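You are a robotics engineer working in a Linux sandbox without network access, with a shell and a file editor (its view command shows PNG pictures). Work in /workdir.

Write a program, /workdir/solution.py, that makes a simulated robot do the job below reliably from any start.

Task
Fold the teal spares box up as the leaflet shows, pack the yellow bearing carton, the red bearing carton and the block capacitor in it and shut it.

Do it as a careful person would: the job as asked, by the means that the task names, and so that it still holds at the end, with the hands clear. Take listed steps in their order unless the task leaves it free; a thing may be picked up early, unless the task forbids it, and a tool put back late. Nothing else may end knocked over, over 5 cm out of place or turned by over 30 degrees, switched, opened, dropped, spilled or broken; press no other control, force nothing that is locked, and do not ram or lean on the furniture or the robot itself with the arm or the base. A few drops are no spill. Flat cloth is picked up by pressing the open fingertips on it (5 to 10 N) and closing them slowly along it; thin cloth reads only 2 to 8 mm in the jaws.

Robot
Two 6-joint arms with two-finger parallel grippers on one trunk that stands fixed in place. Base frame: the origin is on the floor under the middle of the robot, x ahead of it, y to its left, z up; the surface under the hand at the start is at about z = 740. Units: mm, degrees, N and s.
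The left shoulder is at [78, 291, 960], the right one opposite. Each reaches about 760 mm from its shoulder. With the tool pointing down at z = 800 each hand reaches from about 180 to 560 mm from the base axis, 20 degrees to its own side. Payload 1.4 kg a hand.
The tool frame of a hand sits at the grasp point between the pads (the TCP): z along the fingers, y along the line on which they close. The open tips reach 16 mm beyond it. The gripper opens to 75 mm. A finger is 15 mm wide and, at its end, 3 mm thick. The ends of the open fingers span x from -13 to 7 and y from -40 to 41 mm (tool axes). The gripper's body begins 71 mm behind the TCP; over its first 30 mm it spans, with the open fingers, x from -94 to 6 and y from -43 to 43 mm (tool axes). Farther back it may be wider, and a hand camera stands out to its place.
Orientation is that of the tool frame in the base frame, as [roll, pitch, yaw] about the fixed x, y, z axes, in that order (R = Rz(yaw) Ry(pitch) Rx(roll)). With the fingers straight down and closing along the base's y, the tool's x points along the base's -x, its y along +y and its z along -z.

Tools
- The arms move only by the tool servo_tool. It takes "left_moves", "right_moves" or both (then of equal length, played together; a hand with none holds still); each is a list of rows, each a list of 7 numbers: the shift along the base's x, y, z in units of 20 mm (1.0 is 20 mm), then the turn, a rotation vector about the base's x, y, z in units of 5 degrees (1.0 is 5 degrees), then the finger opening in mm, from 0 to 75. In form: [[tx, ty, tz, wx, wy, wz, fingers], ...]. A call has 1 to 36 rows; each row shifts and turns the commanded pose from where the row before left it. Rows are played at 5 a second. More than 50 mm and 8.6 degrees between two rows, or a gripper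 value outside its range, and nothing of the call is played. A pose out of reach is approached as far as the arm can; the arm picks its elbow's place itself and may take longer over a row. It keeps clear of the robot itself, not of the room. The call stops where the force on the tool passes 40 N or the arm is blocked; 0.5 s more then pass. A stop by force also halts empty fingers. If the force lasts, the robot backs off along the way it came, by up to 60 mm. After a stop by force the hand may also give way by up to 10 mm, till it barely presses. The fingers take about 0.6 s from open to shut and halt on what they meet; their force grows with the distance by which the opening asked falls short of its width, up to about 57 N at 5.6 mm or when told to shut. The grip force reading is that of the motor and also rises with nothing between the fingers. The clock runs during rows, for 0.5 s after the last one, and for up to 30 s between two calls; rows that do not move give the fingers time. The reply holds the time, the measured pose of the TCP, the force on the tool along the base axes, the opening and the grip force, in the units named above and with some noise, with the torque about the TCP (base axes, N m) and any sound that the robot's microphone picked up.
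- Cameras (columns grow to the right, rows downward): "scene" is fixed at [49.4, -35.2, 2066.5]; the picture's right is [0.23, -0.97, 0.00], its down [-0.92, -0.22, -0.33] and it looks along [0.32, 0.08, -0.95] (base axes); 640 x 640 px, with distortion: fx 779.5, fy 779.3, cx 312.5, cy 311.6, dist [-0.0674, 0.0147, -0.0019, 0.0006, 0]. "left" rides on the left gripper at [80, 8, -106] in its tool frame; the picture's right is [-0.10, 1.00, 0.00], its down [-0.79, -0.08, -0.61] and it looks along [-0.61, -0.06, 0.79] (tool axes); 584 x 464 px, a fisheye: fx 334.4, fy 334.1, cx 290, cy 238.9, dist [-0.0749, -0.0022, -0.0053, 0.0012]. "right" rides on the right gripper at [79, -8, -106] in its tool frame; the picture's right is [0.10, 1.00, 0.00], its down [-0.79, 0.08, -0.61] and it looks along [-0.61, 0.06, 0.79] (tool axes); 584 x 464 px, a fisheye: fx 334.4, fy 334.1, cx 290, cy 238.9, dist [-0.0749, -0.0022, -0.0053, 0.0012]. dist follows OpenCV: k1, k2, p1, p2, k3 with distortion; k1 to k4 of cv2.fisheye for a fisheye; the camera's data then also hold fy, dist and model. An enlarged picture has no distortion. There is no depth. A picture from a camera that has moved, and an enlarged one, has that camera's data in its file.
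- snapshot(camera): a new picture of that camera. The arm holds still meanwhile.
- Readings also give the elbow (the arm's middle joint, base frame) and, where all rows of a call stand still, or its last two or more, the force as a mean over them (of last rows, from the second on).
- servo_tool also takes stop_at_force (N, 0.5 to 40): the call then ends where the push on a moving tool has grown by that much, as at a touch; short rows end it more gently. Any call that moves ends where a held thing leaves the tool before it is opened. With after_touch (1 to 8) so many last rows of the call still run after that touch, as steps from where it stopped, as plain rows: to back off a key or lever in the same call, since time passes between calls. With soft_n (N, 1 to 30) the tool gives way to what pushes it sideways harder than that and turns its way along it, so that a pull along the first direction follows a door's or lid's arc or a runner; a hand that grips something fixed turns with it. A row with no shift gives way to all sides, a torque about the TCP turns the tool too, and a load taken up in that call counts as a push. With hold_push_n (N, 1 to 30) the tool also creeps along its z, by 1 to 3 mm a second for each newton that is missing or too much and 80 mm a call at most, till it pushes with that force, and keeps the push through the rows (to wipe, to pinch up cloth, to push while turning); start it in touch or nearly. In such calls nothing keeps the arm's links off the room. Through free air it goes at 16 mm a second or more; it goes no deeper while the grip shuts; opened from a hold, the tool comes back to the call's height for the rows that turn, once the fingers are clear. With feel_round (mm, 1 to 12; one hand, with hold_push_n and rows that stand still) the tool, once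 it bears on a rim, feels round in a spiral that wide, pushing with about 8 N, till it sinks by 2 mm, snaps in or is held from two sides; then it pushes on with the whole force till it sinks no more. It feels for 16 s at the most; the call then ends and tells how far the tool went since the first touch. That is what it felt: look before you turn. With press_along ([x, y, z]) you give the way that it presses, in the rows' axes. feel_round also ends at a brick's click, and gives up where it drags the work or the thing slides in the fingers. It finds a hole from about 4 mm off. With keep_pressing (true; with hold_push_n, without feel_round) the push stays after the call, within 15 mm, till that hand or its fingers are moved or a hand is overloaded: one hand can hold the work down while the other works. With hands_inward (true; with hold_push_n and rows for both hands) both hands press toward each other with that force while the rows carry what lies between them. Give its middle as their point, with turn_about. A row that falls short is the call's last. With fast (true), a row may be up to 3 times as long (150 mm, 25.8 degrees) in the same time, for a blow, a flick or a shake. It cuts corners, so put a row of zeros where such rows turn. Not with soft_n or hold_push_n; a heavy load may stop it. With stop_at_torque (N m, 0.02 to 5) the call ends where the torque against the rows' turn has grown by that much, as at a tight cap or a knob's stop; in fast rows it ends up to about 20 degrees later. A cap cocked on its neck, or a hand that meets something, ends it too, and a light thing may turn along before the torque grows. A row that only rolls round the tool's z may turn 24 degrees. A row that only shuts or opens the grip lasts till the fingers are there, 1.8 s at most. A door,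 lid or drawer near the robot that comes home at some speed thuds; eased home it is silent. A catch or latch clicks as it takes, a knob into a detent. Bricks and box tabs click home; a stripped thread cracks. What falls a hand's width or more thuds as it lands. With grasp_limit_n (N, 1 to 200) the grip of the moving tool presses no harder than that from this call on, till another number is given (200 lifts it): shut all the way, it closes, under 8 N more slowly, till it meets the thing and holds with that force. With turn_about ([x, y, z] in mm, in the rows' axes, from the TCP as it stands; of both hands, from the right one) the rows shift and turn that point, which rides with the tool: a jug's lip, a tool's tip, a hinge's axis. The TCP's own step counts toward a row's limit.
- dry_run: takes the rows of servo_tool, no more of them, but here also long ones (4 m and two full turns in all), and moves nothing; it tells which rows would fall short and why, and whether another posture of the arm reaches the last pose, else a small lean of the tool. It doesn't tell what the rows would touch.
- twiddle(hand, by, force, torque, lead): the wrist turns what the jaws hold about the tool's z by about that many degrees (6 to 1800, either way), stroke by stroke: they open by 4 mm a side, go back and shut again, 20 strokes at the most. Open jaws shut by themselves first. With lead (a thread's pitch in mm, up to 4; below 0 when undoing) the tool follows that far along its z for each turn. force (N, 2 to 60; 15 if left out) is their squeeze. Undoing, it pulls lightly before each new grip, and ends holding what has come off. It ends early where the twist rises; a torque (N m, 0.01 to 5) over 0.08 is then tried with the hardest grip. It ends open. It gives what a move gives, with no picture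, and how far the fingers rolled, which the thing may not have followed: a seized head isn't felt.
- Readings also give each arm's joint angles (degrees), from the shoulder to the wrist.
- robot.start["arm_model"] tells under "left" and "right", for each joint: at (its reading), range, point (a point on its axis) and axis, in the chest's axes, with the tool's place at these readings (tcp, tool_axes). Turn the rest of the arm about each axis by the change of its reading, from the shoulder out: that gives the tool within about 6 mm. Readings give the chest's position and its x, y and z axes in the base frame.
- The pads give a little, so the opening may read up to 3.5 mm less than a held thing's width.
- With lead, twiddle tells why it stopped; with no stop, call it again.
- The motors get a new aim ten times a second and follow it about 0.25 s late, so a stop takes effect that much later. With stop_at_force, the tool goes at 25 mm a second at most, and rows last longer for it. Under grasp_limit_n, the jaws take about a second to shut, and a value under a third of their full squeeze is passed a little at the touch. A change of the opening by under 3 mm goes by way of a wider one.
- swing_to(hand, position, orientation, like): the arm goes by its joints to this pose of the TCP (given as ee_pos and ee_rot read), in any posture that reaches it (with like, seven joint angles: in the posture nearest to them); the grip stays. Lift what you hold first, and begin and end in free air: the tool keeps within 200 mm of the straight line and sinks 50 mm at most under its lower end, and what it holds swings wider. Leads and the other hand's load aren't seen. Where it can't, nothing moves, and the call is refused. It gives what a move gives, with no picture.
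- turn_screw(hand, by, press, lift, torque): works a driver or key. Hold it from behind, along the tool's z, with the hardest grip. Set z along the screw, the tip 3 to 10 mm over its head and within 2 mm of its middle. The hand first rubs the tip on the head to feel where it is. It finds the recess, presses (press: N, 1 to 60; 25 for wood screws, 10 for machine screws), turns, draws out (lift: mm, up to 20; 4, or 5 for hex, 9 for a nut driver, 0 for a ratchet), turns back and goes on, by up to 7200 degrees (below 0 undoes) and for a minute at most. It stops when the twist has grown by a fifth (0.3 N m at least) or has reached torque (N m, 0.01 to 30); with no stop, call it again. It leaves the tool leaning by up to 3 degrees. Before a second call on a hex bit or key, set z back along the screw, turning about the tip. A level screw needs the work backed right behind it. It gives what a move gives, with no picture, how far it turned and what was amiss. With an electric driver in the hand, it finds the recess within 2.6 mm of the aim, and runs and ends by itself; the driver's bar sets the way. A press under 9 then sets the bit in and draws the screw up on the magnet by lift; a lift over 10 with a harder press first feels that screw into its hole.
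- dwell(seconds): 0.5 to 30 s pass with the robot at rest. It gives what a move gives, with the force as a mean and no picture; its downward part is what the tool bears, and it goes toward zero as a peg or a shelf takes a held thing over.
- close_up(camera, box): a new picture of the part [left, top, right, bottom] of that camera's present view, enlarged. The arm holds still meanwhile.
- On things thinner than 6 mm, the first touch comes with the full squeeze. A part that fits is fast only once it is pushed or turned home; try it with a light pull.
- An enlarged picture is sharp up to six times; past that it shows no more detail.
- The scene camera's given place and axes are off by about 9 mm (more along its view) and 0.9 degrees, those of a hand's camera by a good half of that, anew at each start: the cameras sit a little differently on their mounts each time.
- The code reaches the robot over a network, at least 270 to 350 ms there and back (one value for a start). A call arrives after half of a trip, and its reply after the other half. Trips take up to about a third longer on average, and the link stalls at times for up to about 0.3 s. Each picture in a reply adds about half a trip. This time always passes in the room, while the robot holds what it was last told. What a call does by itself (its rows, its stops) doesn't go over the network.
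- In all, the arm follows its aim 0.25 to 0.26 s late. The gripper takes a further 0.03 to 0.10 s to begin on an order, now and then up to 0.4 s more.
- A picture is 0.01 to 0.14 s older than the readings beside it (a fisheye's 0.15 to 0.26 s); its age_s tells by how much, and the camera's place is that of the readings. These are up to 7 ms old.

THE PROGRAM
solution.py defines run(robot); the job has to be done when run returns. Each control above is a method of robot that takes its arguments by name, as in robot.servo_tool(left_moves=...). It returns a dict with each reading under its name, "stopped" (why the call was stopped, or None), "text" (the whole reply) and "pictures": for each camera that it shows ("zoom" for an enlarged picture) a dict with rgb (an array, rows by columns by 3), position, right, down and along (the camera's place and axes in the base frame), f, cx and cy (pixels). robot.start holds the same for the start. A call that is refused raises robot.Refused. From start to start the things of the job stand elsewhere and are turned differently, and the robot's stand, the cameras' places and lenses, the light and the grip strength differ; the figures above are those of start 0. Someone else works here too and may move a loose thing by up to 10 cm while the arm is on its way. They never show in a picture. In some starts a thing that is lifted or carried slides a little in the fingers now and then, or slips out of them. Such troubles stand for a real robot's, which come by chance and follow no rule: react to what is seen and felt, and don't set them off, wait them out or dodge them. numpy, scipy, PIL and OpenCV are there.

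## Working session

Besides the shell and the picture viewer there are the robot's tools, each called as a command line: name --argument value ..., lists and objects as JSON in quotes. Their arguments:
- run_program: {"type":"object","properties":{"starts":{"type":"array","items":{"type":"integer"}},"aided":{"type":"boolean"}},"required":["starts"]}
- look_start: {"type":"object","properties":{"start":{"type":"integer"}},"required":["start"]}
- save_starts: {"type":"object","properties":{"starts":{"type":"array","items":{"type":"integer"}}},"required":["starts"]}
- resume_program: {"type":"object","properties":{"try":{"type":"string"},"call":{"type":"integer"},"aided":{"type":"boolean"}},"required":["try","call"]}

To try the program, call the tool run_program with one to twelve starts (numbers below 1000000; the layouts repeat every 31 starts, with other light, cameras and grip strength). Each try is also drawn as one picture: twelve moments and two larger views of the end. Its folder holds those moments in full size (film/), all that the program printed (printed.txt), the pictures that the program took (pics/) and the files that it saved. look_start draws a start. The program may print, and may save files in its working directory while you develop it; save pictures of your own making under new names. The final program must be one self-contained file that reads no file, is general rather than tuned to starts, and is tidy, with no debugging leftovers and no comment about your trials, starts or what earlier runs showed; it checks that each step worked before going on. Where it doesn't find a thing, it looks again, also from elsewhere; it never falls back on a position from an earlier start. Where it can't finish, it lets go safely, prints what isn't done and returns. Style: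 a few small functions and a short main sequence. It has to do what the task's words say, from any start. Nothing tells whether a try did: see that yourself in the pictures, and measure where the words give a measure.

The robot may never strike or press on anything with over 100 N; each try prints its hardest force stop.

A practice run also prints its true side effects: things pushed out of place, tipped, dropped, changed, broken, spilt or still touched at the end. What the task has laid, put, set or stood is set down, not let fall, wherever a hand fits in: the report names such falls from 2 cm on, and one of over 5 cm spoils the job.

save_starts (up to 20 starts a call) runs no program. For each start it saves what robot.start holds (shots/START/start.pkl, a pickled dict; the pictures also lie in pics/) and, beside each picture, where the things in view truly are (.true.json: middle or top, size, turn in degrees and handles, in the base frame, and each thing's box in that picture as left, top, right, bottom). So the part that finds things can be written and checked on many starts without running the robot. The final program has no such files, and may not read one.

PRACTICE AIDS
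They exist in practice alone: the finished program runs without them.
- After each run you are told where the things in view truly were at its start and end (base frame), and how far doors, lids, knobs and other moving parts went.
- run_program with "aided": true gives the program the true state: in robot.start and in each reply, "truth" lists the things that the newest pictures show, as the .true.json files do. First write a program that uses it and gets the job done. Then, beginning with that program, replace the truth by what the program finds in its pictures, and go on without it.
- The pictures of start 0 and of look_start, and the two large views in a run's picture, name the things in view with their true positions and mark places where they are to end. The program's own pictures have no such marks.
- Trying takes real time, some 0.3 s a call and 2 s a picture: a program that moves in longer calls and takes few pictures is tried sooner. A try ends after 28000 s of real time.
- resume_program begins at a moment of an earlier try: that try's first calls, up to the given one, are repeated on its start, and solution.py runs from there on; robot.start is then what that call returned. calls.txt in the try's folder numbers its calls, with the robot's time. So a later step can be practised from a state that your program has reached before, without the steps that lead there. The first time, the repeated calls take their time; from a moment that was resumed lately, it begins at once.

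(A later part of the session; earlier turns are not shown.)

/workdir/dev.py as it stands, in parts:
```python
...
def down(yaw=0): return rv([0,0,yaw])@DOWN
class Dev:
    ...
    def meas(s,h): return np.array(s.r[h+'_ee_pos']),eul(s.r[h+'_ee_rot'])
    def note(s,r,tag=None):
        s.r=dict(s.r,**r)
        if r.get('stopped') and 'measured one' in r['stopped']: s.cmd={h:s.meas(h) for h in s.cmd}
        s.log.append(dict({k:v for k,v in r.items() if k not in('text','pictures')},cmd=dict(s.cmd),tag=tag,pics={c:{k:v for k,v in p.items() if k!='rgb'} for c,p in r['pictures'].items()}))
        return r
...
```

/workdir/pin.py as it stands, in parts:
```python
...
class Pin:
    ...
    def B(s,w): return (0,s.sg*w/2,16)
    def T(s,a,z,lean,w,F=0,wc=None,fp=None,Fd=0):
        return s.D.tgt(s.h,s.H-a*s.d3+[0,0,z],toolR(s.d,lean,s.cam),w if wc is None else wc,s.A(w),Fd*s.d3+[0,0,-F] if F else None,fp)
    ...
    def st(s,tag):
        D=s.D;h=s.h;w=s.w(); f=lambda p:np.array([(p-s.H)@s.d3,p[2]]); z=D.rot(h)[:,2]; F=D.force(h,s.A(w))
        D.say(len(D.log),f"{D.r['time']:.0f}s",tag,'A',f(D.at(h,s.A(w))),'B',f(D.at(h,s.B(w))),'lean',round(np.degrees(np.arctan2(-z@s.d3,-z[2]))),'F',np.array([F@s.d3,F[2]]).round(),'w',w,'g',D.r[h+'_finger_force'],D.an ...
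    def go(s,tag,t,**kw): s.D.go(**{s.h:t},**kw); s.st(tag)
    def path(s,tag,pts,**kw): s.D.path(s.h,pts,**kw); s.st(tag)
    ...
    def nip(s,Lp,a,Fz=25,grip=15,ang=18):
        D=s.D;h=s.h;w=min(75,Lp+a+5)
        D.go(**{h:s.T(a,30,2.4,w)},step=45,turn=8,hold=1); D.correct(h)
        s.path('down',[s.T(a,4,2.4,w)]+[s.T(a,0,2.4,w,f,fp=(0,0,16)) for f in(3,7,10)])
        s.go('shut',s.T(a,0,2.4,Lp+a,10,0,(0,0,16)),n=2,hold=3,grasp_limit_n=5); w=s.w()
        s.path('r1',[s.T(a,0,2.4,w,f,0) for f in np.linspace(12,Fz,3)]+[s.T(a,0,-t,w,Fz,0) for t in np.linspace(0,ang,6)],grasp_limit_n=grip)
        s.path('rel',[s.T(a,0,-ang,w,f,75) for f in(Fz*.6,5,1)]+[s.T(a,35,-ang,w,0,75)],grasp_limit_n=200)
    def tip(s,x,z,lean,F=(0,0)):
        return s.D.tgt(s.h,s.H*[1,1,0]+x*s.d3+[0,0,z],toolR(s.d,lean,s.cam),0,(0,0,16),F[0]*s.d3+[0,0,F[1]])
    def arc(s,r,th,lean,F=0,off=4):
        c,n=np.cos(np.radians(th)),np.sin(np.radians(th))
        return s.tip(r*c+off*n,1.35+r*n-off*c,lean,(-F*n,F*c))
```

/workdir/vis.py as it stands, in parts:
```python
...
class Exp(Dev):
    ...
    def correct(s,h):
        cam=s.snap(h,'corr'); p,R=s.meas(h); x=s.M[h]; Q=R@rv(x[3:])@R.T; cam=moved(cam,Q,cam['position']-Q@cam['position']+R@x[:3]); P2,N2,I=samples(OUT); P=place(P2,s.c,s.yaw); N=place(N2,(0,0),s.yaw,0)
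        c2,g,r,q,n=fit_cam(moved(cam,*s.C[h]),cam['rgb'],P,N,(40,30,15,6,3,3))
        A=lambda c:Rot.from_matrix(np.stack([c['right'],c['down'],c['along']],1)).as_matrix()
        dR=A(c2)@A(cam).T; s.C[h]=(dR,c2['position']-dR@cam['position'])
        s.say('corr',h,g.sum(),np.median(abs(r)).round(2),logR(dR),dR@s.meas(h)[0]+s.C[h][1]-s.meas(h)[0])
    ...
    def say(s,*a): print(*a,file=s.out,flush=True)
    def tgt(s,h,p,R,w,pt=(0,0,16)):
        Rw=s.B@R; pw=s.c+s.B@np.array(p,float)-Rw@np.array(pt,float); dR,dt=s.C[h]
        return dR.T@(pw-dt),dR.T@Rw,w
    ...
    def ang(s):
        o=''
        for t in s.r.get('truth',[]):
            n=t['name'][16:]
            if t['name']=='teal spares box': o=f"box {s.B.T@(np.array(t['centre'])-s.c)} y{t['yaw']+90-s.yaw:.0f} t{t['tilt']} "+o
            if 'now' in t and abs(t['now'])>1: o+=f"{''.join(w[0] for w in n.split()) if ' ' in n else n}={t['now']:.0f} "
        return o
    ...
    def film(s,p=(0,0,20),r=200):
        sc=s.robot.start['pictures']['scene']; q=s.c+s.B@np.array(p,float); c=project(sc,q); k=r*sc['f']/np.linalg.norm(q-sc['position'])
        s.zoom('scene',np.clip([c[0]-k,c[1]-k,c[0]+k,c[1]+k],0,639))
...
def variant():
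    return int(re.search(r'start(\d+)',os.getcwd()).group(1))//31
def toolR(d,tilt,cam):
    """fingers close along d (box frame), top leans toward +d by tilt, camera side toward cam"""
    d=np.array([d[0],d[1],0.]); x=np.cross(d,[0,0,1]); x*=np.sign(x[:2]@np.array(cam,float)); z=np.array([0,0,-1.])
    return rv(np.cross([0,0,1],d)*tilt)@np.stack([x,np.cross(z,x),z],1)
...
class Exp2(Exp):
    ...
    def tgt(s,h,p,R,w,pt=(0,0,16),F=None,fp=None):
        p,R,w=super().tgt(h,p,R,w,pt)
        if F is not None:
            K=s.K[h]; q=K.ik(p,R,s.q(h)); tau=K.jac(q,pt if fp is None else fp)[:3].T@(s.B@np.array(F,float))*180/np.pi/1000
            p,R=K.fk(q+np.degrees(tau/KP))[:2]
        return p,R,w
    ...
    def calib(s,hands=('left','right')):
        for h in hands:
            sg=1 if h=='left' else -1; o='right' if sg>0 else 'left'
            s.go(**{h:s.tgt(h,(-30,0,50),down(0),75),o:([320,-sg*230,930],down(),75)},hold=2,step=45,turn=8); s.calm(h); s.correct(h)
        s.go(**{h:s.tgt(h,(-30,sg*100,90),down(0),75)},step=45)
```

```bash
cd /workdir && cat >> pin.py <<'E'
    def Bt(s,x,z,lean,w,F=(0,0),wc=None):
        return s.D.tgt(s.h,s.H*[1,1,0]+x*s.d3+[0,0,z],toolR(s.d,lean,s.cam),w if wc is None else wc,s.B(w),F[0]*s.d3+[0,0,F[1]])
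    def Barc(s,r,th,lean,w,F=0,wc=None):
        c,n=np.cos(np.radians(th)),np.sin(np.radians(th))
        return s.Bt(r*c+1.35*n,1.35+r*n-1.35*c,lean,w,(-F*n,F*c),wc)
    def wr(s):
        D=s.D;h=s.h; ax=D.B@np.cross(s.d3,[0,0,1]); p,R=D.meas(h); F=np.array(D.r[h+'_ft_force']); T=np.array(D.r[h+'_wrist_torque'])
        dR,dt=D.C[h]; Hw=dR.T@(D.c+D.B@s.H-dt)
        D.say('    raw F',np.array([F@D.B@s.d3,F[2]]),'Mh',round(float((T+np.cross(p-Hw,F)/1000)@ax),2))
E
cat > solution.py <<'E'
import sys,time; sys.path.insert(0,'/workdir')
from pin import *
def run(robot):
    c,yaw=pickle.load(open('/workdir/tmp/boxposes.pkl','rb'))[13]
    D=Exp2(robot,c,yaw); V=variant(); D.calib(['left','right'])
    D.go(right=D.tgt('right',(0,-130,60),down(0),75),step=45)
    Rh=toolR((0,1),25,(-1,0)); hp=np.array([0,15,2.7])
    D.go(left=D.tgt('left',hp+[0,0,30],Rh,0),step=45,turn=8)
    D.path('left',[D.tgt('left',hp+[0,0,4],Rh,0)]+[D.tgt('left',hp,Rh,0,F=(0,0,-f)) for f in(5,12,22)]); D.st('left','hold')
    P=Pin(D,'right',(0,-76.5),(0,-1),(-1,0)); P.nip(48,22)
    P.path('pre',[P.Bt(62,25,45,40),P.Bt(62,5,45,40),P.Bt(58,2,45,40,(0,-5))])
    P.path('in',[P.Bt(x,2,45,40,(-3,-5)) for x in(52,46,42,38)])
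    for th,r,F in((20,38,5),(35,32,8),(50,25,11)): P.path(f'up{th}',[P.Barc(r,th,45,40,F)]*2)
    if V==0:
        P.path('clamp',[P.Barc(20,45,45,w,f) for w,f in((30,10),(20,8),(10,4),(0,0),(0,0))])
        D.path('left',[D.tgt('left',hp,Rh,0,F=(0,0,-f)) for f in(12,5,1)]+[D.tgt('left',hp+[0,0,30],Rh,0),D.tgt('left',hp+[0,200,120],Rh,0)])
        def rot(a,b): P.path(f'rot{b}',[P.Barc(16,t,90-t,0) for t in np.linspace(a,b,2+int(abs(b-a)/8))[1:]]); P.wr()
        rot(45,70); rot(70,95); D.note(robot.dwell(seconds=25)); P.st('dwell'); P.wr(); rot(95,50)
        P.path('open',[P.Barc(16,45,45,w) for w in(15,30,30)]); D.note(robot.dwell(seconds=5)); P.st('dwell')
        P.path('clamp',[P.Barc(16,45,45,w) for w in(15,0,0)]); rot(45,90); rot(90,120); rot(120,145); D.film(); rot(145,75)
        P.path('open',[P.Barc(16,70,20,w) for w in(15,30,30)])
    else:
        P.path('out',[P.Barc(38,20,45,40,0),P.Bt(70,8,45,40),P.tip(70,8,35),P.tip(55,6,35),P.tip(42,6,35)])
        L=lambda t:np.interp(t,[0,90,150],[35,30,10]); M=lambda t:.0145*(.39*t+10)
        def sweep(a,b,k=1): P.path(f'to{b}',[P.arc(39,t,L(t),k*M(t)/.039) for t in np.linspace(a,b,2+int(abs(b-a)/10))[1:]]); P.wr()
        for a in(20,40,60,80,100,120,140): sweep(a,a+20,.8)
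        D.film(); sweep(160,180,.8)
        P.path('back',[P.arc(39,t,L(t),max(0,.0145*.6*(t-90)/.039)) for t in np.linspace(170,60,12)])
        D.note(robot.dwell(seconds=10)); P.st('dwell')
    D.film()
E
```

```text
(no output)
```

run_program --starts '[13,44]' --aided true

```text
start 13: the program ran to its end; ended at 88 s after 37 calls; force stops 1, the hardest at 40 N; side effects: none; picture: runs/017_start13/film.png
truly, at the start (base frame, mm): teal spares box middle [425.0, -50.0, 741.0], turned -100.0 degrees; bearing carton middle [650.0, 260.0, 748.0], turned -152.0 degrees; teal spares box inside top [426.0, -50.0, 743.0], turned -100.0 degrees; bearing carton middle [395.0, 227.0, 748.0], turned -174.0 degrees; block capacitor middle [459.0, -247.0, 750.0], turned -63.0 degrees; teal spares box right front ear middle [311.0, -132.0, 741.0], turned to -0.0 degrees (shut 90.0, open 0.0); teal spares box right side middle [407.0, -149.0, 741.0], turned to -0.0 degrees (shut 90.0, open 0.0); teal spares box front wall middle [330.0, -33.0, 741.0], turned to -0.0 degrees (shut 90.0, open 0.0); teal spares box wall top middle [303.0, -28.0, 741.0], turned to -0.0 degrees (shut 90.0, open 0.0); teal spares box inner wall middle [277.0, -24.0, 741.0], turned to 0.0 degrees (shut 90.0, open 0.0); teal spares box left front ear middle [346.0, 66.0, 741.0], turned to -0.0 degrees (shut 90.0, open 0.0); teal spares box right back ear middle [501.0, -165.0, 741.0], turned to 0.0 degrees (shut 90.0, open 0.0); teal spares box left side middle [442.0, 50.0, 741.0], turned to -0.0 degrees (shut 90.0, open 0.0); teal spares box back wall middle [519.0, -66.0, 741.0], turned to -0.0 degrees (shut 90.0, open 0.0); teal spares box left back ear middle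 [536.0, 33.0, 741.0], turned to 0.0 degrees (shut 90.0, open 0.0); teal spares box right lid wing middle [595.0, -171.0, 741.0], turned to 0.0 degrees (shut 90.0, open 0.0)
truly, at the end (base frame, mm): teal spares box middle [426.0, -45.0, 741.0], turned -100.0 degrees; bearing carton middle [650.0, 260.0, 748.0], turned -152.0 degrees; teal spares box inside top [428.0, -46.0, 743.0], turned -100.0 degrees; bearing carton middle [395.0, 227.0, 748.0], turned -174.0 degrees; block capacitor middle [469.0, -220.0, 750.0], turned -63.0 degrees; teal spares box right side middle [408.0, -144.0, 742.0], turned to 0.7 degrees (shut 90.0, open 0.0); teal spares box right back ear middle [502.0, -161.0, 742.0], turned to 0.1 degrees (shut 90.0, open 0.0); teal spares box right front ear middle [312.0, -127.0, 742.0], turned to 0.4 degrees (shut 90.0, open 0.0); teal spares box back wall middle [520.0, -62.0, 742.0], turned to 0.0 degrees (shut 90.0, open 0.0); teal spares box front wall middle [332.0, -29.0, 742.0], turned to 0.2 degrees (shut 90.0, open 0.0); teal spares box wall top middle [305.0, -24.0, 742.0], turned to -0.0 degrees (shut 90.0, open 0.0); teal spares box left side middle [444.0, 54.0, 742.0], turned to 0.1 degrees (shut 90.0, open 0.0); teal spares box inner wall middle [278.0, -19.0, 742.0], turned to -0.0 degrees (shut 90.0, open 0.0); teal spares box right lid wing middle [596.0, -167.0, 742.0], turned to 0.0 degrees (shut 90.0, open 0.0); teal spares box left front ear middle [348.0, 71.0, 742.0], turned to 0.1 degrees (shut 90.0, open 0.0); teal spares box left back ear middle [537.0, 37.0, 742.0], turned to 0.1 degrees (shut 90.0, open 0.0)
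truly, parts that move: teal spares box right front ear turns from 90 (shut) to 0 (open) degrees: -0 at the start, -0 to 0.4 on the way, 0.4 at the end; teal spares box right side turns from 90 (shut) to 0 (open) degrees: -0 at the start, -0 to 16.4 on the way, 0.7 at the end; teal spares box front wall turns from 90 (shut) to 0 (open) degrees: -0 at the start, -0 to 0.2 on the way, 0.2 at the end; teal spares box wall top turns from 90 (shut) to 0 (open) degrees: -0 at the start, -0 to -0 on the way, -0 at the end; teal spares box inner wall turns from 90 (shut) to 0 (open) degrees: 0 at the start, 0 to 0 on the way, -0 at the end; teal spares box left front ear turns from 90 (shut) to 0 (open) degrees: -0 at the start, -0 to 0.1 on the way, 0.1 at the end; teal spares box right back ear turns from 90 (shut) to 0 (open) degrees: 0 at the start, 0 to 0.1 on the way, 0.1 at the end; teal spares box left side turns from 90 (shut) to 0 (open) degrees: -0 at the start, -0 to 0.1 on the way, 0.1 at the end

start 44: the program ran to its end; ended at 64 s after 34 calls; force stops 1, the hardest at 40 N; side effects: spares box is still touched; picture: runs/017_start44/film.png
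truly, at the start (base frame, mm): teal spares box middle [425.0, -49.0, 741.0], turned -100.0 degrees; bearing carton middle [650.0, 261.0, 748.0], turned -152.0 degrees; teal spares box inside top [426.0, -50.0, 743.0], turned -100.0 degrees; bearing carton middle [395.0, 227.0, 748.0], turned -174.0 degrees; block capacitor middle [459.0, -247.0, 750.0], turned -63.0 degrees; teal spares box right front ear middle [311.0, -132.0, 741.0], turned to -0.0 degrees (shut 90.0, open 0.0); teal spares box front wall middle [330.0, -33.0, 741.0], turned to -0.0 degrees (shut 90.0, open 0.0); teal spares box wall top middle [303.0, -28.0, 741.0], turned to -0.0 degrees (shut 90.0, open 0.0); teal spares box inner wall middle [277.0, -24.0, 741.0], turned to 0.0 degrees (shut 90.0, open 0.0); teal spares box right side middle [407.0, -149.0, 741.0], turned to -0.0 degrees (shut 90.0, open 0.0); teal spares box left front ear middle [346.0, 66.0, 741.0], turned to -0.0 degrees (shut 90.0, open 0.0); teal spares box left side middle [442.0, 50.0, 741.0], turned to -0.0 degrees (shut 90.0, open 0.0); teal spares box right back ear middle [501.0, -165.0, 741.0], turned to 0.0 degrees (shut 90.0, open 0.0); teal spares box back wall middle [519.0, -66.0, 741.0], turned to -0.0 degrees (shut 90.0, open 0.0); teal spares box left back ear middle [536.0, 33.0, 741.0], turned to 0.0 degrees (shut 90.0, open 0.0); teal spares box right lid wing middle [596.0, -171.0, 741.0], turned to 0.0 degrees (shut 90.0, open 0.0)
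truly, at the end (base frame, mm): teal spares box middle [430.0, -26.0, 741.0], turned -100.0 degrees; bearing carton middle [650.0, 261.0, 748.0], turned -152.0 degrees; teal spares box inside top [432.0, -26.0, 743.0], turned -100.0 degrees; bearing carton middle [395.0, 227.0, 748.0], turned -174.0 degrees; block capacitor middle [459.0, -247.0, 750.0], turned -63.0 degrees; teal spares box right side middle [412.0, -122.0, 752.0], turned to 25.7 degrees (shut 90.0, open 0.0); teal spares box front wall middle [336.0, -8.0, 742.0], turned to 0.2 degrees (shut 90.0, open 0.0); teal spares box left side middle [449.0, 73.0, 742.0], turned to 1.1 degrees (shut 90.0, open 0.0); teal spares box back wall middle [524.0, -43.0, 741.0], turned to 0.0 degrees (shut 90.0, open 0.0); teal spares box right front ear middle [317.0, -104.0, 752.0], turned to -0.0 degrees (shut 90.0, open 0.0); teal spares box wall top middle [309.0, -3.0, 742.0], turned to -0.0 degrees (shut 90.0, open 0.0); teal spares box left front ear middle [353.0, 91.0, 742.0], turned to 0.0 degrees (shut 90.0, open 0.0); teal spares box left back ear middle [542.0, 56.0, 742.0], turned to 0.3 degrees (shut 90.0, open 0.0); teal spares box inner wall middle [283.0, 2.0, 742.0], turned to -0.0 degrees (shut 90.0, open 0.0); teal spares box lid middle [613.0, -60.0, 741.0], turned to -0.0 degrees (shut 90.0, open 0.0); teal spares box right lid wing middle [600.0, -149.0, 741.0], turned to 0.0 degrees (shut 90.0, open 0.0)
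truly, parts that move: teal spares box right front ear turns from 90 (shut) to 0 (open) degrees: -0 at the start, -0 to -0 on the way, -0 at the end; teal spares box front wall turns from 90 (shut) to 0 (open) degrees: -0 at the start, -0 to 0.2 on the way, 0.2 at the end; teal spares box wall top turns from 90 (shut) to 0 (open) degrees: -0 at the start, -0 to -0 on the way, -0 at the end; teal spares box inner wall turns from 90 (shut) to 0 (open) degrees: 0 at the start, 0 to 0 on the way, -0 at the end; teal spares box right side turns from 90 (shut) to 0 (open) degrees: -0 at the start, -0 to 55.5 on the way, 25.7 at the end; teal spares box left front ear turns from 90 (shut) to 0 (open) degrees: -0 at the start, -0 to -0 on the way, 0 at the end; teal spares box left side turns from 90 (shut) to 0 (open) degrees: -0 at the start, -0 to 1.2 on the way, 1.1 at the end; teal spares box right back ear turns from 90 (shut) to 0 (open) degrees: 0 at the start, 0 to 0.1 on the way, 0.1 at the end
```

```bash
cd /workdir; for s in 13 44; do echo == $s; tail -n +8 runs/017_start$s/out.txt; done
```

```text
== 13
13 18s down A [-23.4   7.9] B [51.5  4.9] lean 2 F [0. 0.] w 75.0 g 0.1 box [-0.5 -0.6  1. ] y-0 t0  stopped in row 3 (right hand): the force on the tool passed its limit 
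14 20s shut A [-15.8   4.8] B [48.4  3.2] lean 1 F [-2. -9.] w 64.2 g 6.4 box [0.3 0.6 1. ] y-0 t0  
15 23s r1 A [-15.3   2.3] B [44.3 13.9] lean -11 F [  0. -36.] w 60.7 g 9.3 box [0.3 0.6 1. ] y-0 t0 rs=16  
16 24s rel A [-14.6  34.9] B [57.9 53.3] lean -14 F [ 1. -8.] w 74.8 g 0.1 box [0.3 0.6 1. ] y-0 t0  
17 27s pre A [46.6 38.7] B [72.4  9.2] lean 49 F [-20. -17.] w 39.2 g 0.1 box [0.3 0.6 1. ] y-0 t0  
18 29s in A [19.7 39.3] B [45.1  8.8] lean 50 F [-19. -14.] w 39.7 g 0.0 box [0.6 4.7 1. ] y-0 t0  
19 30s up20 A [14.1 57.1] B [38.2 25.5] lean 53 F [-19. -10.] w 39.8 g 0.1 box [0.6 4.7 1. ] y-0 t0  
20 32s up35 A [-6.2 77.8] B [16.4 45.1] lean 55 F [-18.  -8.] w 39.8 g 0.0 box [0.6 4.7 1. ] y-0 t0  
21 33s up50 A [-25.9  89.5] B [-5.1 55.7] lean 58 F [-19.  -6.] w 39.8 g 0.0 box [0.6 4.7 1. ] y-0 t0  
22 35s clamp A [26.1 17.5] B [26.2 17.5] lean 49 F [-12. -10.] w 0.1 g 42.7 box [0.6 4.7 1. ] y-0 t0  
24 39s rot70 A [20.2 13.5] B [20.3 13.4] lean 24 F [ -6. -14.] w 0.1 g 43.0 box [0.6 4.7 1. ] y-0 t0  
    raw F [2.  0.3] Mh -0.2
25 41s rot95 A [12.1 19.6] B [12.2 19.6] lean -1 F [ 0. -9.] w 0.1 g 43.1 box [0.6 4.7 1. ] y-0 t0  
    raw F [5.9 0.4] Mh -0.33
26 67s dwell A [10.9 19.9] B [11.  19.9] lean -1 F [ 0. -9.] w 0.1 g 43.1 box [0.6 4.7 1. ] y-0 t0  
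    raw F [0.5 1. ] Mh -0.04
27 69s rot50 A [23.9 16.3] B [24.  16.2] lean 44 F [-12. -12.] w 0.1 g 43.0 box [0.6 4.7 1. ] y-0 t0  
    raw F [-0.2  1.4] Mh 0.14
28 70s open A [ 5.2 33.8] B [25.1 11.1] lean 49 F [-15. -11.] w 30.2 g 0.1 box [0.6 4.7 1. ] y-0 t0  
29 76s dwell A [ 5.1 33.9] B [25.  11.2] lean 49 F [-15. -11.] w 30.2 g 0.1 box [0.6 4.7 1. ] y-0 t0  
30 78s clamp A [23.5 14.5] B [23.6 14.4] lean 49 F [-11. -10.] w 0.2 g 42.8 box [0.6 4.7 1. ] y-0 t0  
31 80s rot90 A [12.7 20.5] B [12.9 20.5] lean 4 F [ -0. -12.] w 0.2 g 43.1 box [0.6 4.7 1. ] y-0 t0  
    raw F [0.3 1.5] Mh -0.01
32 81s rot120 A [ 5.1 16.7] B [ 5.3 16.8] lean -26 F [2. 0.] w 0.2 g 42.8 box [0.6 4.7 1. ] y-0 t0  
    raw F [5.2 1. ] Mh -0.25
33 83s rot145 A [22.1 12.6] B [22.3 12.8] lean -43 F [5. 5.] w 0.2 g 43.0 box [0.6 4.7 1. ] y-0 t0  
    raw F [-1.4 -0.2] Mh -0.02
35 86s rot75 A [ 7.9 14.9] B [ 8.1 14.8] lean 24 F [ -6. -23.] w 0.2 g 43.4 box [0.6 4.7 1. ] y-0 t0  
    raw F [0.3 1.8] Mh 0.11
36 88s open A [-16.6  27.7] B [ 9.3 13.1] lean 30 F [-11. -24.] w 29.7 g 0.0 box [0.6 4.7 1. ] y-0 t0  
== 44
14 21s shut A [-19.1   3.2] B [48.2  0.8] lean 2 F [-1. -9.] w 67.3 g 4.9 box [0.3 0.6 1. ] y-0 t0  
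15 24s r1 A [-18.6   0.8] B [41.5 18.9] lean -17 F [  0. -26.] w 62.7 g 9.7 box [0.3 0.6 1. ] y-0 t0 rs=27  
16 26s rel A [-20.6  31.3] B [50.4 55.3] lean -19 F [-1.  1.] w 74.9 g 0.1 box [0.3 0.6 1. ] y-0 t0 rs=8  
17 29s pre A [34.  30.1] B [62.6  2.4] lean 44 F [-3. -5.] w 39.8 g 0.0 box [0.3 0.6 1. ] y-0 t0 rs=8  
STOP stopped in row 4 (right hand): the force on the tool passed its limit at 40 N (the readings are from after the stop); the commanded pose is now the measured one
18 31s in A [25.9 31.8] B [54.5  4.3] lean 44 F [0. 0.] w 39.7 g 0.1 box [ 0.5 -0.4  1. ] y-0 t0 rs=8  stopped in row 4 (right hand): the force on the tool passed its limit 
19 32s up20 A [ 6.4 46.7] B [33.9 17.9] lean 46 F [-2.  2.] w 39.8 g 1.0 box [ 0.4 11.8  2. ] y-1 t1 rs=18  
20 33s up35 A [-5.4 57. ] B [22.  27.5] lean 47 F [-5.  3.] w 40.2 g 1.8 box [ 1.3 18.   3. ] y-1 t1 rs=30  
21 35s up50 A [-27.4  69.5] B [-1.7 39. ] lean 50 F [-3.  4.] w 39.9 g 2.4 box [ 2.1 25.3  3. ] y-1 t1 rs=56 ls=1  
22 37s out A [41.   7.4] B [41.   7.4] lean 35 F [ 0. -0.] w 0.0 g 43.5 box [ 2.1 25.3  2. ] y-1 t0 rs=26 ls=1  
23 38s to40 A [ 6.7 44.6] B [ 6.7 44.6] lean 39 F [1. 1.] w 0.0 g 42.8 box [ 2.1 25.3  2. ] y-1 t0 rs=26 ls=1  
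    raw F [ 1.3 -0.2] Mh -0.05
24 40s to60 A [-14.6  60.1] B [-14.6  60.1] lean 41 F [1. 1.] w 0.0 g 43.0 box [ 2.1 25.3  2. ] y-1 t0 rs=26 ls=1  
    raw F [-0.8 -1.1] Mh 0.06
25 41s to80 A [-35.3  66.3] B [-35.3  66.3] lean 41 F [ 0. -0.] w 0.0 g 43.6 box [ 2.1 25.3  2. ] y-1 t0 rs=26 ls=1  
    raw F [2.5 0. ] Mh -0.27
26 43s to100 A [-54.9  64.5] B [-54.9  64.5] lean 38 F [ 0. -1.] w 0.0 g 42.8 box [ 2.1 25.3  2. ] y-1 t0 rs=26 ls=1  
    raw F [1.7 0.4] Mh -0.22
27 44s to120 A [-67.4  43.5] B [-67.4  43.5] lean 29 F [1. 0.] w 0.0 g 43.4 box [ 2.1 25.3  2. ] y-1 t0 rs=26 ls=1  
    raw F [2.3 0.3] Mh -0.24
28 46s to140 A [-66.3  12.7] B [-66.3  12.7] lean 20 F [-0. -1.] w 0.0 g 42.8 box [ 2.1 25.3  2. ] y-1 t0 rs=26 ls=1  
    raw F [4.6 2. ] Mh -0.28
29 47s to160 A [-62.2   3.8] B [-62.2   3.8] lean 15 F [  1. -10.] w 0.0 g 42.8 box [ 2.1 25.3  1. ] y-1 t0 rs=26 ls=1  
    raw F [-0.8  9.2] Mh -0.49
31 49s to180 A [-58.7   1.2] B [-58.7   1.2] lean 14 F [  4. -19.] w 0.0 g 43.0 box [ 2.1 25.3  1. ] y-1 t0 rs=26 ls=1  
    raw F [-5.3 17.9] Mh -0.92
32 53s back A [21.6 33.6] B [21.6 33.6] lean 32 F [1. 1.] w 0.0 g 43.5 box [ 1.3 24.1  1. ] y-0 t0 rs=26 ls=1  
33 64s dwell A [21.7 33.4] B [21.7 33.4] lean 31 F [1. 1.] w 0.0 g 43.1 box [ 1.3 24.1  1. ] y-0 t0 rs=26 ls=1  
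```

```bash
cd /workdir
python3 - <<'E'
s=open('pin.py').read()
s=s.replace("s.path('down',[s.T(a,4,2.4,w)]+[s.T(a,0,2.4,w,f,fp=(0,0,16)) for f in(3,7,10)])","s.path('down',[s.T(a,z,2.4,w) for z in(16,9,5,2,0)]+[s.T(a,0,2.4,w,f,fp=(0,0,16)) for f in(1.5,3,6,10)])")
open('pin.py','w').write(s)
E
cat > solution.py <<'E'
import sys,time; sys.path.insert(0,'/workdir')
from pin import *
def run(robot):
    c,yaw=pickle.load(open('/workdir/tmp/boxposes.pkl','rb'))[13]
    D=Exp2(robot,c,yaw); V=variant(); D.calib(['left','right'])
    D.go(right=D.tgt('right',(0,-130,60),down(0),75),step=45)
    Rh=toolR((0,1),25,(-1,0)); hp=np.array([0,35,2.7])
    D.go(left=D.tgt('left',hp+[0,0,30],Rh,0),step=45,turn=8)
    D.path('left',[D.tgt('left',hp+[0,0,z],Rh,0) for z in(14,7,3,0)]+[D.tgt('left',hp,Rh,0,F=(0,0,-f)) for f in(2,6,14,24)]); D.st('left','hold')
    P=Pin(D,'right',(0,-76.5),(0,-1),(-1,0)); L=20; W=28; Fi=8
    if V<2: P.nip(48,22)
    else: L=10; W=40; Fi=15; D.go(right=P.Bt(55,30,L,W),step=45,turn=8); D.correct('right')
    P.path('pre',[P.Bt(53,z,L,W) for z in(20,10,5,2,1)]+[P.Bt(53,1,L,W,(0,-f)) for f in(1,2.5)])
    P.path('in',[P.Bt(x,1,L,W,(-f,-2)) for x,f in((50,1),(48,3),(48,Fi*.7),(48,Fi))])
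    M=lambda t:.0066*min(t,.39*t+10)
    def pt(t,k=1):
        c,n=np.cos(np.radians(t)),np.sin(np.radians(t)); e=np.interp(t,[0,25,70],[3,4,10])
        if t<70: x,z=48*c+1.35*n-e*np.sin(np.radians(L)),1.35+48*n-e*np.cos(np.radians(L))
        else: x,z=38*c+1.35*n,1.35+38*n-1.35*c
        f=k*M(t)/(.048 if t<70 else .038); r=np.interp(t,[0,30,70,90],[Fi,Fi*.8,2,0])
        return P.Bt(x,z,L,W,(-f*n-r*c,f*c-r*n))
    def sweep(a,b): P.path(f'to{b}',[pt(t) for t in np.linspace(a,b,2+int(abs(b-a)/7))[1:]]); P.wr()
    def rest(a):
        P.path('back',[P.Barc(38,t,L,W,max(0,.0066*(t-.61*a+10)/.038)) for t in np.linspace(a,a*.5-12,10)]); D.say('REST',D.ang())
    for a in(5,25,45,65): sweep(a,a+20)
    if V==0:
        sweep(85,90); rest(90); P.path('again',[P.Barc(38,t,L,W,max(0,.0066*(t-45)/.038)) for t in np.linspace(35,90,9)]); D.note(robot.dwell(seconds=25)); P.st('dwell'); rest(90); D.note(robot.dwell(seconds=10)); P.st('dwell')
    else:
        for a in(85,105,125,145,165): sweep(a,a+20)
        D.film(); rest(175); D.note(robot.dwell(seconds=10)); P.st('dwell')
    D.st('left','hold'); D.film()
E
```

```text
(no output)
```

run_program --starts '[13,44,75]' --aided true

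```text
start 13: the program ran to its end; ended at 85 s after 29 calls; force stops 0; side effects: spares box is still touched; picture: runs/018_start13/film.png
truly, at the start (base frame, mm): teal spares box middle [425.0, -50.0, 741.0], turned -100.0 degrees; bearing carton middle [650.0, 260.0, 748.0], turned -152.0 degrees; teal spares box inside top [426.0, -50.0, 743.0], turned -100.0 degrees; bearing carton middle [395.0, 227.0, 748.0], turned -174.0 degrees; block capacitor middle [459.0, -247.0, 750.0], turned -63.0 degrees; teal spares box right front ear middle [311.0, -132.0, 741.0], turned to -0.0 degrees (shut 90.0, open 0.0); teal spares box right side middle [407.0, -149.0, 741.0], turned to -0.0 degrees (shut 90.0, open 0.0); teal spares box front wall middle [330.0, -33.0, 741.0], turned to -0.0 degrees (shut 90.0, open 0.0); teal spares box wall top middle [303.0, -28.0, 741.0], turned to -0.0 degrees (shut 90.0, open 0.0); teal spares box inner wall middle [277.0, -24.0, 741.0], turned to 0.0 degrees (shut 90.0, open 0.0); teal spares box left front ear middle [346.0, 66.0, 741.0], turned to -0.0 degrees (shut 90.0, open 0.0); teal spares box right back ear middle [501.0, -165.0, 741.0], turned to 0.0 degrees (shut 90.0, open 0.0); teal spares box left side middle [442.0, 50.0, 741.0], turned to -0.0 degrees (shut 90.0, open 0.0); teal spares box back wall middle [519.0, -66.0, 741.0], turned to -0.0 degrees (shut 90.0, open 0.0); teal spares box left back ear middle [536.0, 33.0, 741.0], turned to 0.0 degrees (shut 90.0, open 0.0); teal spares box right lid wing middle [595.0, -171.0, 741.0], turned to 0.0 degrees (shut 90.0, open 0.0)
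truly, at the end (base frame, mm): teal spares box middle [425.0, -49.0, 741.0], turned -100.0 degrees; bearing carton middle [650.0, 260.0, 748.0], turned -152.0 degrees; teal spares box inside top [426.0, -50.0, 743.0], turned -100.0 degrees; bearing carton middle [395.0, 227.0, 748.0], turned -174.0 degrees; block capacitor middle [459.0, -247.0, 750.0], turned -63.0 degrees; teal spares box right side middle [410.0, -134.0, 764.0], turned to 66.9 degrees (shut 90.0, open 0.0); teal spares box left side middle [442.0, 50.0, 742.0], turned to 0.1 degrees (shut 90.0, open 0.0); teal spares box right back ear middle [504.0, -150.0, 764.0], turned to 0.1 degrees (shut 90.0, open 0.0); teal spares box right front ear middle [314.0, -117.0, 764.0], turned to -0.0 degrees (shut 90.0, open 0.0); teal spares box back wall middle [519.0, -66.0, 741.0], turned to 0.1 degrees (shut 90.0, open 0.0); teal spares box front wall middle [330.0, -33.0, 742.0], turned to 0.0 degrees (shut 90.0, open 0.0); teal spares box left back ear middle [536.0, 33.0, 742.0], turned to 0.1 degrees (shut 90.0, open 0.0); teal spares box left front ear middle [346.0, 66.0, 742.0], turned to 0.0 degrees (shut 90.0, open 0.0); teal spares box wall top middle [303.0, -28.0, 742.0], turned to -0.0 degrees (shut 90.0, open 0.0); teal spares box inner wall middle [277.0, -24.0, 742.0], turned to -0.0 degrees (shut 90.0, open 0.0); teal spares box lid middle [608.0, -81.0, 742.0], turned to -0.1 degrees (shut 90.0, open 0.0)
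truly, parts that move: teal spares box right front ear turns from 90 (shut) to 0 (open) degrees: -0 at the start, -0 to -0 on the way, -0 at the end; teal spares box right side turns from 90 (shut) to 0 (open) degrees: -0 at the start, -0 to 113.7 on the way, 66.9 at the end; teal spares box front wall turns from 90 (shut) to 0 (open) degrees: -0 at the start, -0 to -0 on the way, 0 at the end; teal spares box wall top turns from 90 (shut) to 0 (open) degrees: -0 at the start, -0 to -0 on the way, -0 at the end; teal spares box inner wall turns from 90 (shut) to 0 (open) degrees: 0 at the start, 0 to 0 on the way, -0 at the end; teal spares box left front ear turns from 90 (shut) to 0 (open) degrees: -0 at the start, -0 to -0 on the way, 0 at the end; teal spares box right back ear turns from 90 (shut) to 0 (open) degrees: 0 at the start, 0 to 0.1 on the way, 0.1 at the end; teal spares box left side turns from 90 (shut) to 0 (open) degrees: -0 at the start, -0 to 0.1 on the way, 0.1 at the end

start 44: the program ran to its end; ended at 60 s after 31 calls; force stops 0; side effects: spares box is still touched; picture: runs/018_start44/film.png
truly, at the start (base frame, mm): teal spares box middle [425.0, -49.0, 741.0], turned -100.0 degrees; bearing carton middle [650.0, 261.0, 748.0], turned -152.0 degrees; teal spares box inside top [426.0, -50.0, 743.0], turned -100.0 degrees; bearing carton middle [395.0, 227.0, 748.0], turned -174.0 degrees; block capacitor middle [459.0, -247.0, 750.0], turned -63.0 degrees; teal spares box right front ear middle [311.0, -132.0, 741.0], turned to -0.0 degrees (shut 90.0, open 0.0); teal spares box front wall middle [330.0, -33.0, 741.0], turned to -0.0 degrees (shut 90.0, open 0.0); teal spares box wall top middle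 [303.0, -28.0, 741.0], turned to -0.0 degrees (shut 90.0, open 0.0); teal spares box inner wall middle [277.0, -24.0, 741.0], turned to 0.0 degrees (shut 90.0, open 0.0); teal spares box right side middle [407.0, -149.0, 741.0], turned to -0.0 degrees (shut 90.0, open 0.0); teal spares box left front ear middle [346.0, 66.0, 741.0], turned to -0.0 degrees (shut 90.0, open 0.0); teal spares box left side middle [442.0, 50.0, 741.0], turned to -0.0 degrees (shut 90.0, open 0.0); teal spares box right back ear middle [501.0, -165.0, 741.0], turned to 0.0 degrees (shut 90.0, open 0.0); teal spares box back wall middle [519.0, -66.0, 741.0], turned to -0.0 degrees (shut 90.0, open 0.0); teal spares box left back ear middle [536.0, 33.0, 741.0], turned to 0.0 degrees (shut 90.0, open 0.0); teal spares box right lid wing middle [596.0, -171.0, 741.0], turned to 0.0 degrees (shut 90.0, open 0.0)
truly, at the end (base frame, mm): teal spares box middle [425.0, -49.0, 741.0], turned -100.0 degrees; bearing carton middle [650.0, 261.0, 748.0], turned -152.0 degrees; teal spares box inside top [426.0, -50.0, 743.0], turned -100.0 degrees; bearing carton middle [395.0, 227.0, 748.0], turned -174.0 degrees; block capacitor middle [459.0, -247.0, 750.0], turned -63.0 degrees; teal spares box right side middle [411.0, -125.0, 766.0], turned to 90.0 degrees (shut 90.0, open 0.0); teal spares box left side middle [442.0, 50.0, 742.0], turned to 0.1 degrees (shut 90.0, open 0.0); teal spares box right front ear middle [319.0, -127.0, 766.0], turned to -39.2 degrees (shut 90.0, open 0.0); teal spares box right back ear middle [496.0, -157.0, 765.0], turned to -39.3 degrees (shut 90.0, open 0.0); teal spares box front wall middle [330.0, -33.0, 742.0], turned to 0.0 degrees (shut 90.0, open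 0.0); teal spares box back wall middle [519.0, -66.0, 741.0], turned to 0.1 degrees (shut 90.0, open 0.0); teal spares box left back ear middle [536.0, 33.0, 742.0], turned to 0.1 degrees (shut 90.0, open 0.0); teal spares box left front ear middle [346.0, 66.0, 742.0], turned to 0.0 degrees (shut 90.0, open 0.0); teal spares box wall top middle [303.0, -28.0, 742.0], turned to -0.0 degrees (shut 90.0, open 0.0); teal spares box inner wall middle [277.0, -24.0, 742.0], turned to -0.0 degrees (shut 90.0, open 0.0); teal spares box lid middle [608.0, -81.0, 742.0], turned to -0.1 degrees (shut 90.0, open 0.0)
truly, parts that move: teal spares box right front ear turns from 90 (shut) to 0 (open) degrees: -0 at the start, -77.3 to -0 on the way, -39.2 at the end; teal spares box front wall turns from 90 (shut) to 0 (open) degrees: -0 at the start, -0 to -0 on the way, 0 at the end; teal spares box wall top turns from 90 (shut) to 0 (open) degrees: -0 at the start, -0 to -0 on the way, -0 at the end; teal spares box inner wall turns from 90 (shut) to 0 (open) degrees: 0 at the start, 0 to 0 on the way, -0 at the end; teal spares box right side turns from 90 (shut) to 0 (open) degrees: -0 at the start, -0 to 160.7 on the way, 90 at the end; teal spares box left front ear turns from 90 (shut) to 0 (open) degrees: -0 at the start, -0 to -0 on the way, 0 at the end; teal spares box left side turns from 90 (shut) to 0 (open) degrees: -0 at the start, -0 to 0.1 on the way, 0.1 at the end; teal spares box right back ear turns from 90 (shut) to 0 (open) degrees: 0 at the start, -77.3 to 0.1 on the way, -39.3 at the end

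start 75: the program ran to its end; ended at 51 s after 27 calls; force stops 0; side effects: spares box is still touched; picture: runs/018_start75/film.png
truly, at the start (base frame, mm): teal spares box middle [425.0, -50.0, 741.0], turned -100.0 degrees; bearing carton middle [650.0, 260.0, 748.0], turned -152.0 degrees; teal spares box inside top [426.0, -50.0, 743.0], turned -100.0 degrees; bearing carton middle [395.0, 227.0, 748.0], turned -174.0 degrees; block capacitor middle [459.0, -247.0, 750.0], turned -63.0 degrees; teal spares box right front ear middle [311.0, -132.0, 741.0], turned to -0.0 degrees (shut 90.0, open 0.0); teal spares box front wall middle [330.0, -33.0, 741.0], turned to -0.0 degrees (shut 90.0, open 0.0); teal spares box wall top middle [303.0, -28.0, 741.0], turned to -0.0 degrees (shut 90.0, open 0.0); teal spares box inner wall middle [277.0, -24.0, 741.0], turned to 0.0 degrees (shut 90.0, open 0.0); teal spares box right side middle [407.0, -149.0, 741.0], turned to -0.0 degrees (shut 90.0, open 0.0); teal spares box left front ear middle [346.0, 66.0, 741.0], turned to -0.0 degrees (shut 90.0, open 0.0); teal spares box left side middle [442.0, 50.0, 741.0], turned to -0.0 degrees (shut 90.0, open 0.0); teal spares box right back ear middle [501.0, -165.0, 741.0], turned to 0.0 degrees (shut 90.0, open 0.0); teal spares box back wall middle [519.0, -66.0, 741.0], turned to -0.0 degrees (shut 90.0, open 0.0); teal spares box left back ear middle [536.0, 33.0, 741.0], turned to 0.0 degrees (shut 90.0, open 0.0); teal spares box right lid wing middle [595.0, -171.0, 741.0], turned to 0.0 degrees (shut 90.0, open 0.0)
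truly, at the end (base frame, mm): teal spares box middle [425.0, -49.0, 741.0], turned -100.0 degrees; bearing carton middle [650.0, 260.0, 748.0], turned -152.0 degrees; teal spares box inside top [426.0, -50.0, 743.0], turned -100.0 degrees; bearing carton middle [395.0, 227.0, 748.0], turned -174.0 degrees; block capacitor middle [459.0, -247.0, 750.0], turned -63.0 degrees; teal spares box right side middle [407.0, -148.0, 742.0], turned to 0.1 degrees (shut 90.0, open 0.0); teal spares box left side middle [442.0, 50.0, 741.0], turned to 0.1 degrees (shut 90.0, open 0.0); teal spares box back wall middle [519.0, -66.0, 741.0], turned to 0.1 degrees (shut 90.0, open 0.0); teal spares box front wall middle [330.0, -33.0, 742.0], turned to 0.0 degrees (shut 90.0, open 0.0); teal spares box right front ear middle [311.0, -132.0, 742.0], turned to 0.0 degrees (shut 90.0, open 0.0); teal spares box left back ear middle [536.0, 33.0, 742.0], turned to 0.1 degrees (shut 90.0, open 0.0); teal spares box right back ear middle [501.0, -164.0, 742.0], turned to 0.1 degrees (shut 90.0, open 0.0); teal spares box left front ear middle [346.0, 66.0, 742.0], turned to 0.0 degrees (shut 90.0, open 0.0); teal spares box wall top middle [303.0, -28.0, 742.0], turned to -0.0 degrees (shut 90.0, open 0.0); teal spares box inner wall middle [277.0, -24.0, 742.0], turned to -0.0 degrees (shut 90.0, open 0.0); teal spares box lid middle [608.0, -81.0, 742.0], turned to -0.1 degrees (shut 90.0, open 0.0)
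truly, parts that move: teal spares box right front ear turns from 90 (shut) to 0 (open) degrees: -0 at the start, -0 to -0 on the way, 0 at the end; teal spares box front wall turns from 90 (shut) to 0 (open) degrees: -0 at the start, -0 to -0 on the way, 0 at the end; teal spares box wall top turns from 90 (shut) to 0 (open) degrees: -0 at the start, -0 to -0 on the way, -0 at the end; teal spares box inner wall turns from 90 (shut) to 0 (open) degrees: 0 at the start, 0 to 0 on the way, -0 at the end; teal spares box right side turns from 90 (shut) to 0 (open) degrees: -0 at the start, -0 to 6.3 on the way, 0.1 at the end; teal spares box left front ear turns from 90 (shut) to 0 (open) degrees: -0 at the start, -0 to -0 on the way, 0 at the end; teal spares box left side turns from 90 (shut) to 0 (open) degrees: -0 at the start, -0 to 0.1 on the way, 0.1 at the end; teal spares box right back ear turns from 90 (shut) to 0 (open) degrees: 0 at the start, 0 to 0.1 on the way, 0.1 at the end
```

```bash
cd /workdir; for s in 13 44 75; do echo == $s; tail -n +8 runs/018_start$s/out.txt | sed 's/ A \[[^]]*\]//' | grep -v raw; done
```

```text
== 13
14 22s shut B [48.6  0.8] lean 2 F [-1. -8.] w 66.8 g 4.0 box [ 0.5 -0.4  1. ] y-0 t0  
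15 26s r1 B [42.1 19.5] lean -18 F [  0. -25.] w 62.1 g 12.1 box [ 0.5 -0.4  1. ] y-0 t0 rs=27  
16 27s rel B [49.3 57.5] lean -19 F [-1.  1.] w 75.0 g 0.0 box [ 0.5 -0.4  1. ] y-0 t0 rs=8  
17 30s pre B [52.3  3.1] lean 20 F [-0. -2.] w 27.2 g 0.1 box [ 0.5 -0.4  1. ] y-0 t0 rs=8  
18 32s in B [45.1  4.1] lean 21 F [-8. -2.] w 28.2 g 3.2 box [ 0.5 -0.4  1. ] y-0 t0 rs=8  
19 34s to25 B [43.2 13.4] lean 20 F [-7.  2.] w 28.2 g 2.3 box [ 0.5 -0.4  1. ] y-0 t0 rs=19  
20 35s to45 B [39.6 20.8] lean 19 F [-7.  2.] w 28.2 g 3.4 box [ 0.5 -0.4  1. ] y-0 t0 rs=28  
21 36s to65 B [30.5 31.6] lean 17 F [-8.  1.] w 28.2 g 2.6 box [ 0.5 -0.4  1. ] y-0 t0 rs=46  
22 38s to85 B [-5.3 41.3] lean 22 F [-5.  1.] w 28.0 g 1.5 box [0.3 0.6 1. ] y-0 t0 rs=98  
23 39s to90 B [-11.8  43.5] lean 22 F [-5.  2.] w 28.0 g 1.4 box [0.3 0.6 1. ] y-0 t0 rs=106  
24 42s back B [31.  22.8] lean 20 F [ 0. -0.] w 27.7 g 0.1 box [0.3 0.6 1. ] y-0 t0 rs=55  
REST box [0.3 0.6 1. ] y-0 t0 rs=55 
25 45s again B [-16.6  43.3] lean 23 F [-4.  2.] w 27.8 g 0.9 box [0.3 0.6 1. ] y-0 t0 rs=113  
26 70s dwell B [-17.9  44.3] lean 23 F [-3.  2.] w 27.6 g 1.2 box [0.3 0.6 1. ] y-0 t0 rs=114  
27 73s back B [29.9 23.8] lean 20 F [ 0. -1.] w 27.7 g 0.2 box [0.3 0.6 1. ] y-0 t0 rs=67  
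REST box [0.3 0.6 1. ] y-0 t0 rs=67 
28 84s dwell B [30.1 23.6] lean 20 F [ 0. -0.] w 27.7 g 0.0 box [0.3 0.6 1. ] y-0 t0 rs=67  
28 hold l [ 1.4 37.6  1.7] lean [-0. 24.] F [ -0.  -0. -24.] w 0.2 box [0.3 0.6 1. ] y-0 t0 rs=67  
== 44
14 23s shut B [48.4  0.9] lean 2 F [-1. -9.] w 67.1 g 4.0 box [0.3 0.6 1. ] y-0 t0  
15 26s r1 B [41.6 20.2] lean -18 F [  0. -24.] w 61.6 g 8.6 box [0.3 0.6 1. ] y-0 t0 rs=28  
16 27s rel B [50.5 55.8] lean -19 F [-1.  2.] w 74.7 g 0.1 box [0.3 0.6 1. ] y-0 t0 rs=8  
17 30s pre B [52.4  2.7] lean 20 F [-0. -2.] w 27.9 g 0.1 box [0.3 0.6 1. ] y-0 t0 rs=8  
18 32s in B [44.7  4. ] lean 21 F [-8. -3.] w 28.3 g 2.8 box [0.3 0.6 1. ] y-0 t0 rs=8  
19 34s to25 B [42.7 14.1] lean 20 F [-7.  2.] w 28.3 g 2.8 box [0.3 0.6 1. ] y-0 t0 rs=20  
20 35s to45 B [39.7 20.5] lean 18 F [-6.  3.] w 28.3 g 3.2 box [0.3 0.6 1. ] y-0 t0 rs=28  
21 36s to65 B [33.2 28.8] lean 17 F [-8.  1.] w 28.3 g 3.6 box [0.3 0.6 1. ] y-0 t0 rs=41  
22 38s to85 B [-3.9 41. ] lean 21 F [-5.  2.] w 28.1 g 2.1 box [0.3 0.6 1. ] y-0 t0 rs=96  
23 39s to105 B [-23.7  41.7] lean 22 F [-4.  2.] w 28.0 g 1.2 box [0.3 0.6 1. ] y-0 t0 rs=122  
24 41s to125 B [-33.4  35.5] lean 22 F [-6. -3.] w 28.0 g 1.1 box [0.3 0.6 1. ] y-0 t0 rs=136 rbe=-3 rfe=-3  
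25 42s to145 B [-36.7  30.1] lean 22 F [-7. -9.] w 28.0 g 0.8 box [0.3 0.6 1. ] y-0 t0 rs=143 rbe=-16 rfe=-16  
26 44s to165 B [-37.6  25.3] lean 21 F [ -7. -16.] w 27.4 g 0.1 box [0.3 0.6 1. ] y-0 t0 rs=148 rbe=-31 rfe=-31  
27 45s to185 B [-40.2  15.8] lean 21 F [ -3. -19.] w 27.4 g 0.2 box [0.3 0.6 1. ] y-0 t0 rs=161 rbe=-77 rfe=-77  
29 49s back B [10.7 35.3] lean 20 F [1. 2.] w 28.0 g 0.2 box [0.3 0.6 1. ] y-0 t0 rs=90 rfe=-39 rbe=-39  
REST box [0.3 0.6 1. ] y-0 t0 rs=90 rfe=-39 rbe=-39 
30 60s dwell B [11.1 35.1] lean 20 F [1. 2.] w 28.0 g 0.1 box [0.3 0.6 1. ] y-0 t0 rs=90 rfe=-39 rbe=-39  
30 hold l [ 0.  38.2  1.7] lean [ 0. 25.] F [  0.  -1. -24.] w 0.0 box [0.3 0.6 1. ] y-0 t0 rs=90 rfe=-39 rbe=-39  
== 75
14 22s in B [41.2  2.8] lean 12 F [-14.  -2.] w 40.9 g 6.1 box [0.3 0.6 1. ] y-0 t0  
15 24s to25 B [41.2  8.7] lean 10 F [-11.   4.] w 41.0 g 5.1 box [0.3 0.6 1. ] y-0 t0 rs=6  
16 25s to45 B [-1.6 30.8] lean 16 F [-1.  2.] w 40.2 g 0.1 box [0.3 0.6 1. ] y-0 t0  
17 27s to65 B [-9.3 40.1] lean 16 F [-0. -1.] w 40.2 g 0.1 box [0.3 0.6 1. ] y-0 t0  
18 28s to85 B [-34.1  50.7] lean 18 F [-1. -1.] w 40.2 g 0.1 box [0.3 0.6 1. ] y-0 t0  
19 30s to105 B [-52.4  47.4] lean 19 F [-0. -1.] w 40.2 g 0.1 box [0.3 0.6 1. ] y-0 t0  
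20 31s to125 B [-59.3  33.2] lean 17 F [-1. -1.] w 40.2 g 0.0 box [0.3 0.6 1. ] y-0 t0  
21 33s to145 B [-55.4  13.2] lean 15 F [-1. -2.] w 40.2 g 0.1 box [0.3 0.6 1. ] y-0 t0  
22 34s to165 B [-49.3   4.2] lean 13 F [-1. -7.] w 39.7 g 0.0 box [0.3 0.6 1. ] y-0 t0  
23 36s to185 B [-47.5   2. ] lean 12 F [  1. -12.] w 39.5 g 0.1 box [0.3 0.6 1. ] y-0 t0  
25 40s back B [10.1 36.1] lean 10 F [1. 1.] w 40.1 g 0.0 box [0.3 0.6 1. ] y-0 t0  
REST box [0.3 0.6 1. ] y-0 t0 
26 50s dwell B [10.3 36.1] lean 10 F [1. 1.] w 40.1 g 0.1 box [0.3 0.6 1. ] y-0 t0  
26 hold l [ 0.5 38.3  2. ] lean [-0. 24.] F [ -0.  -1. -24.] w 0.0 box [0.3 0.6 1. ] y-0 t0  
```

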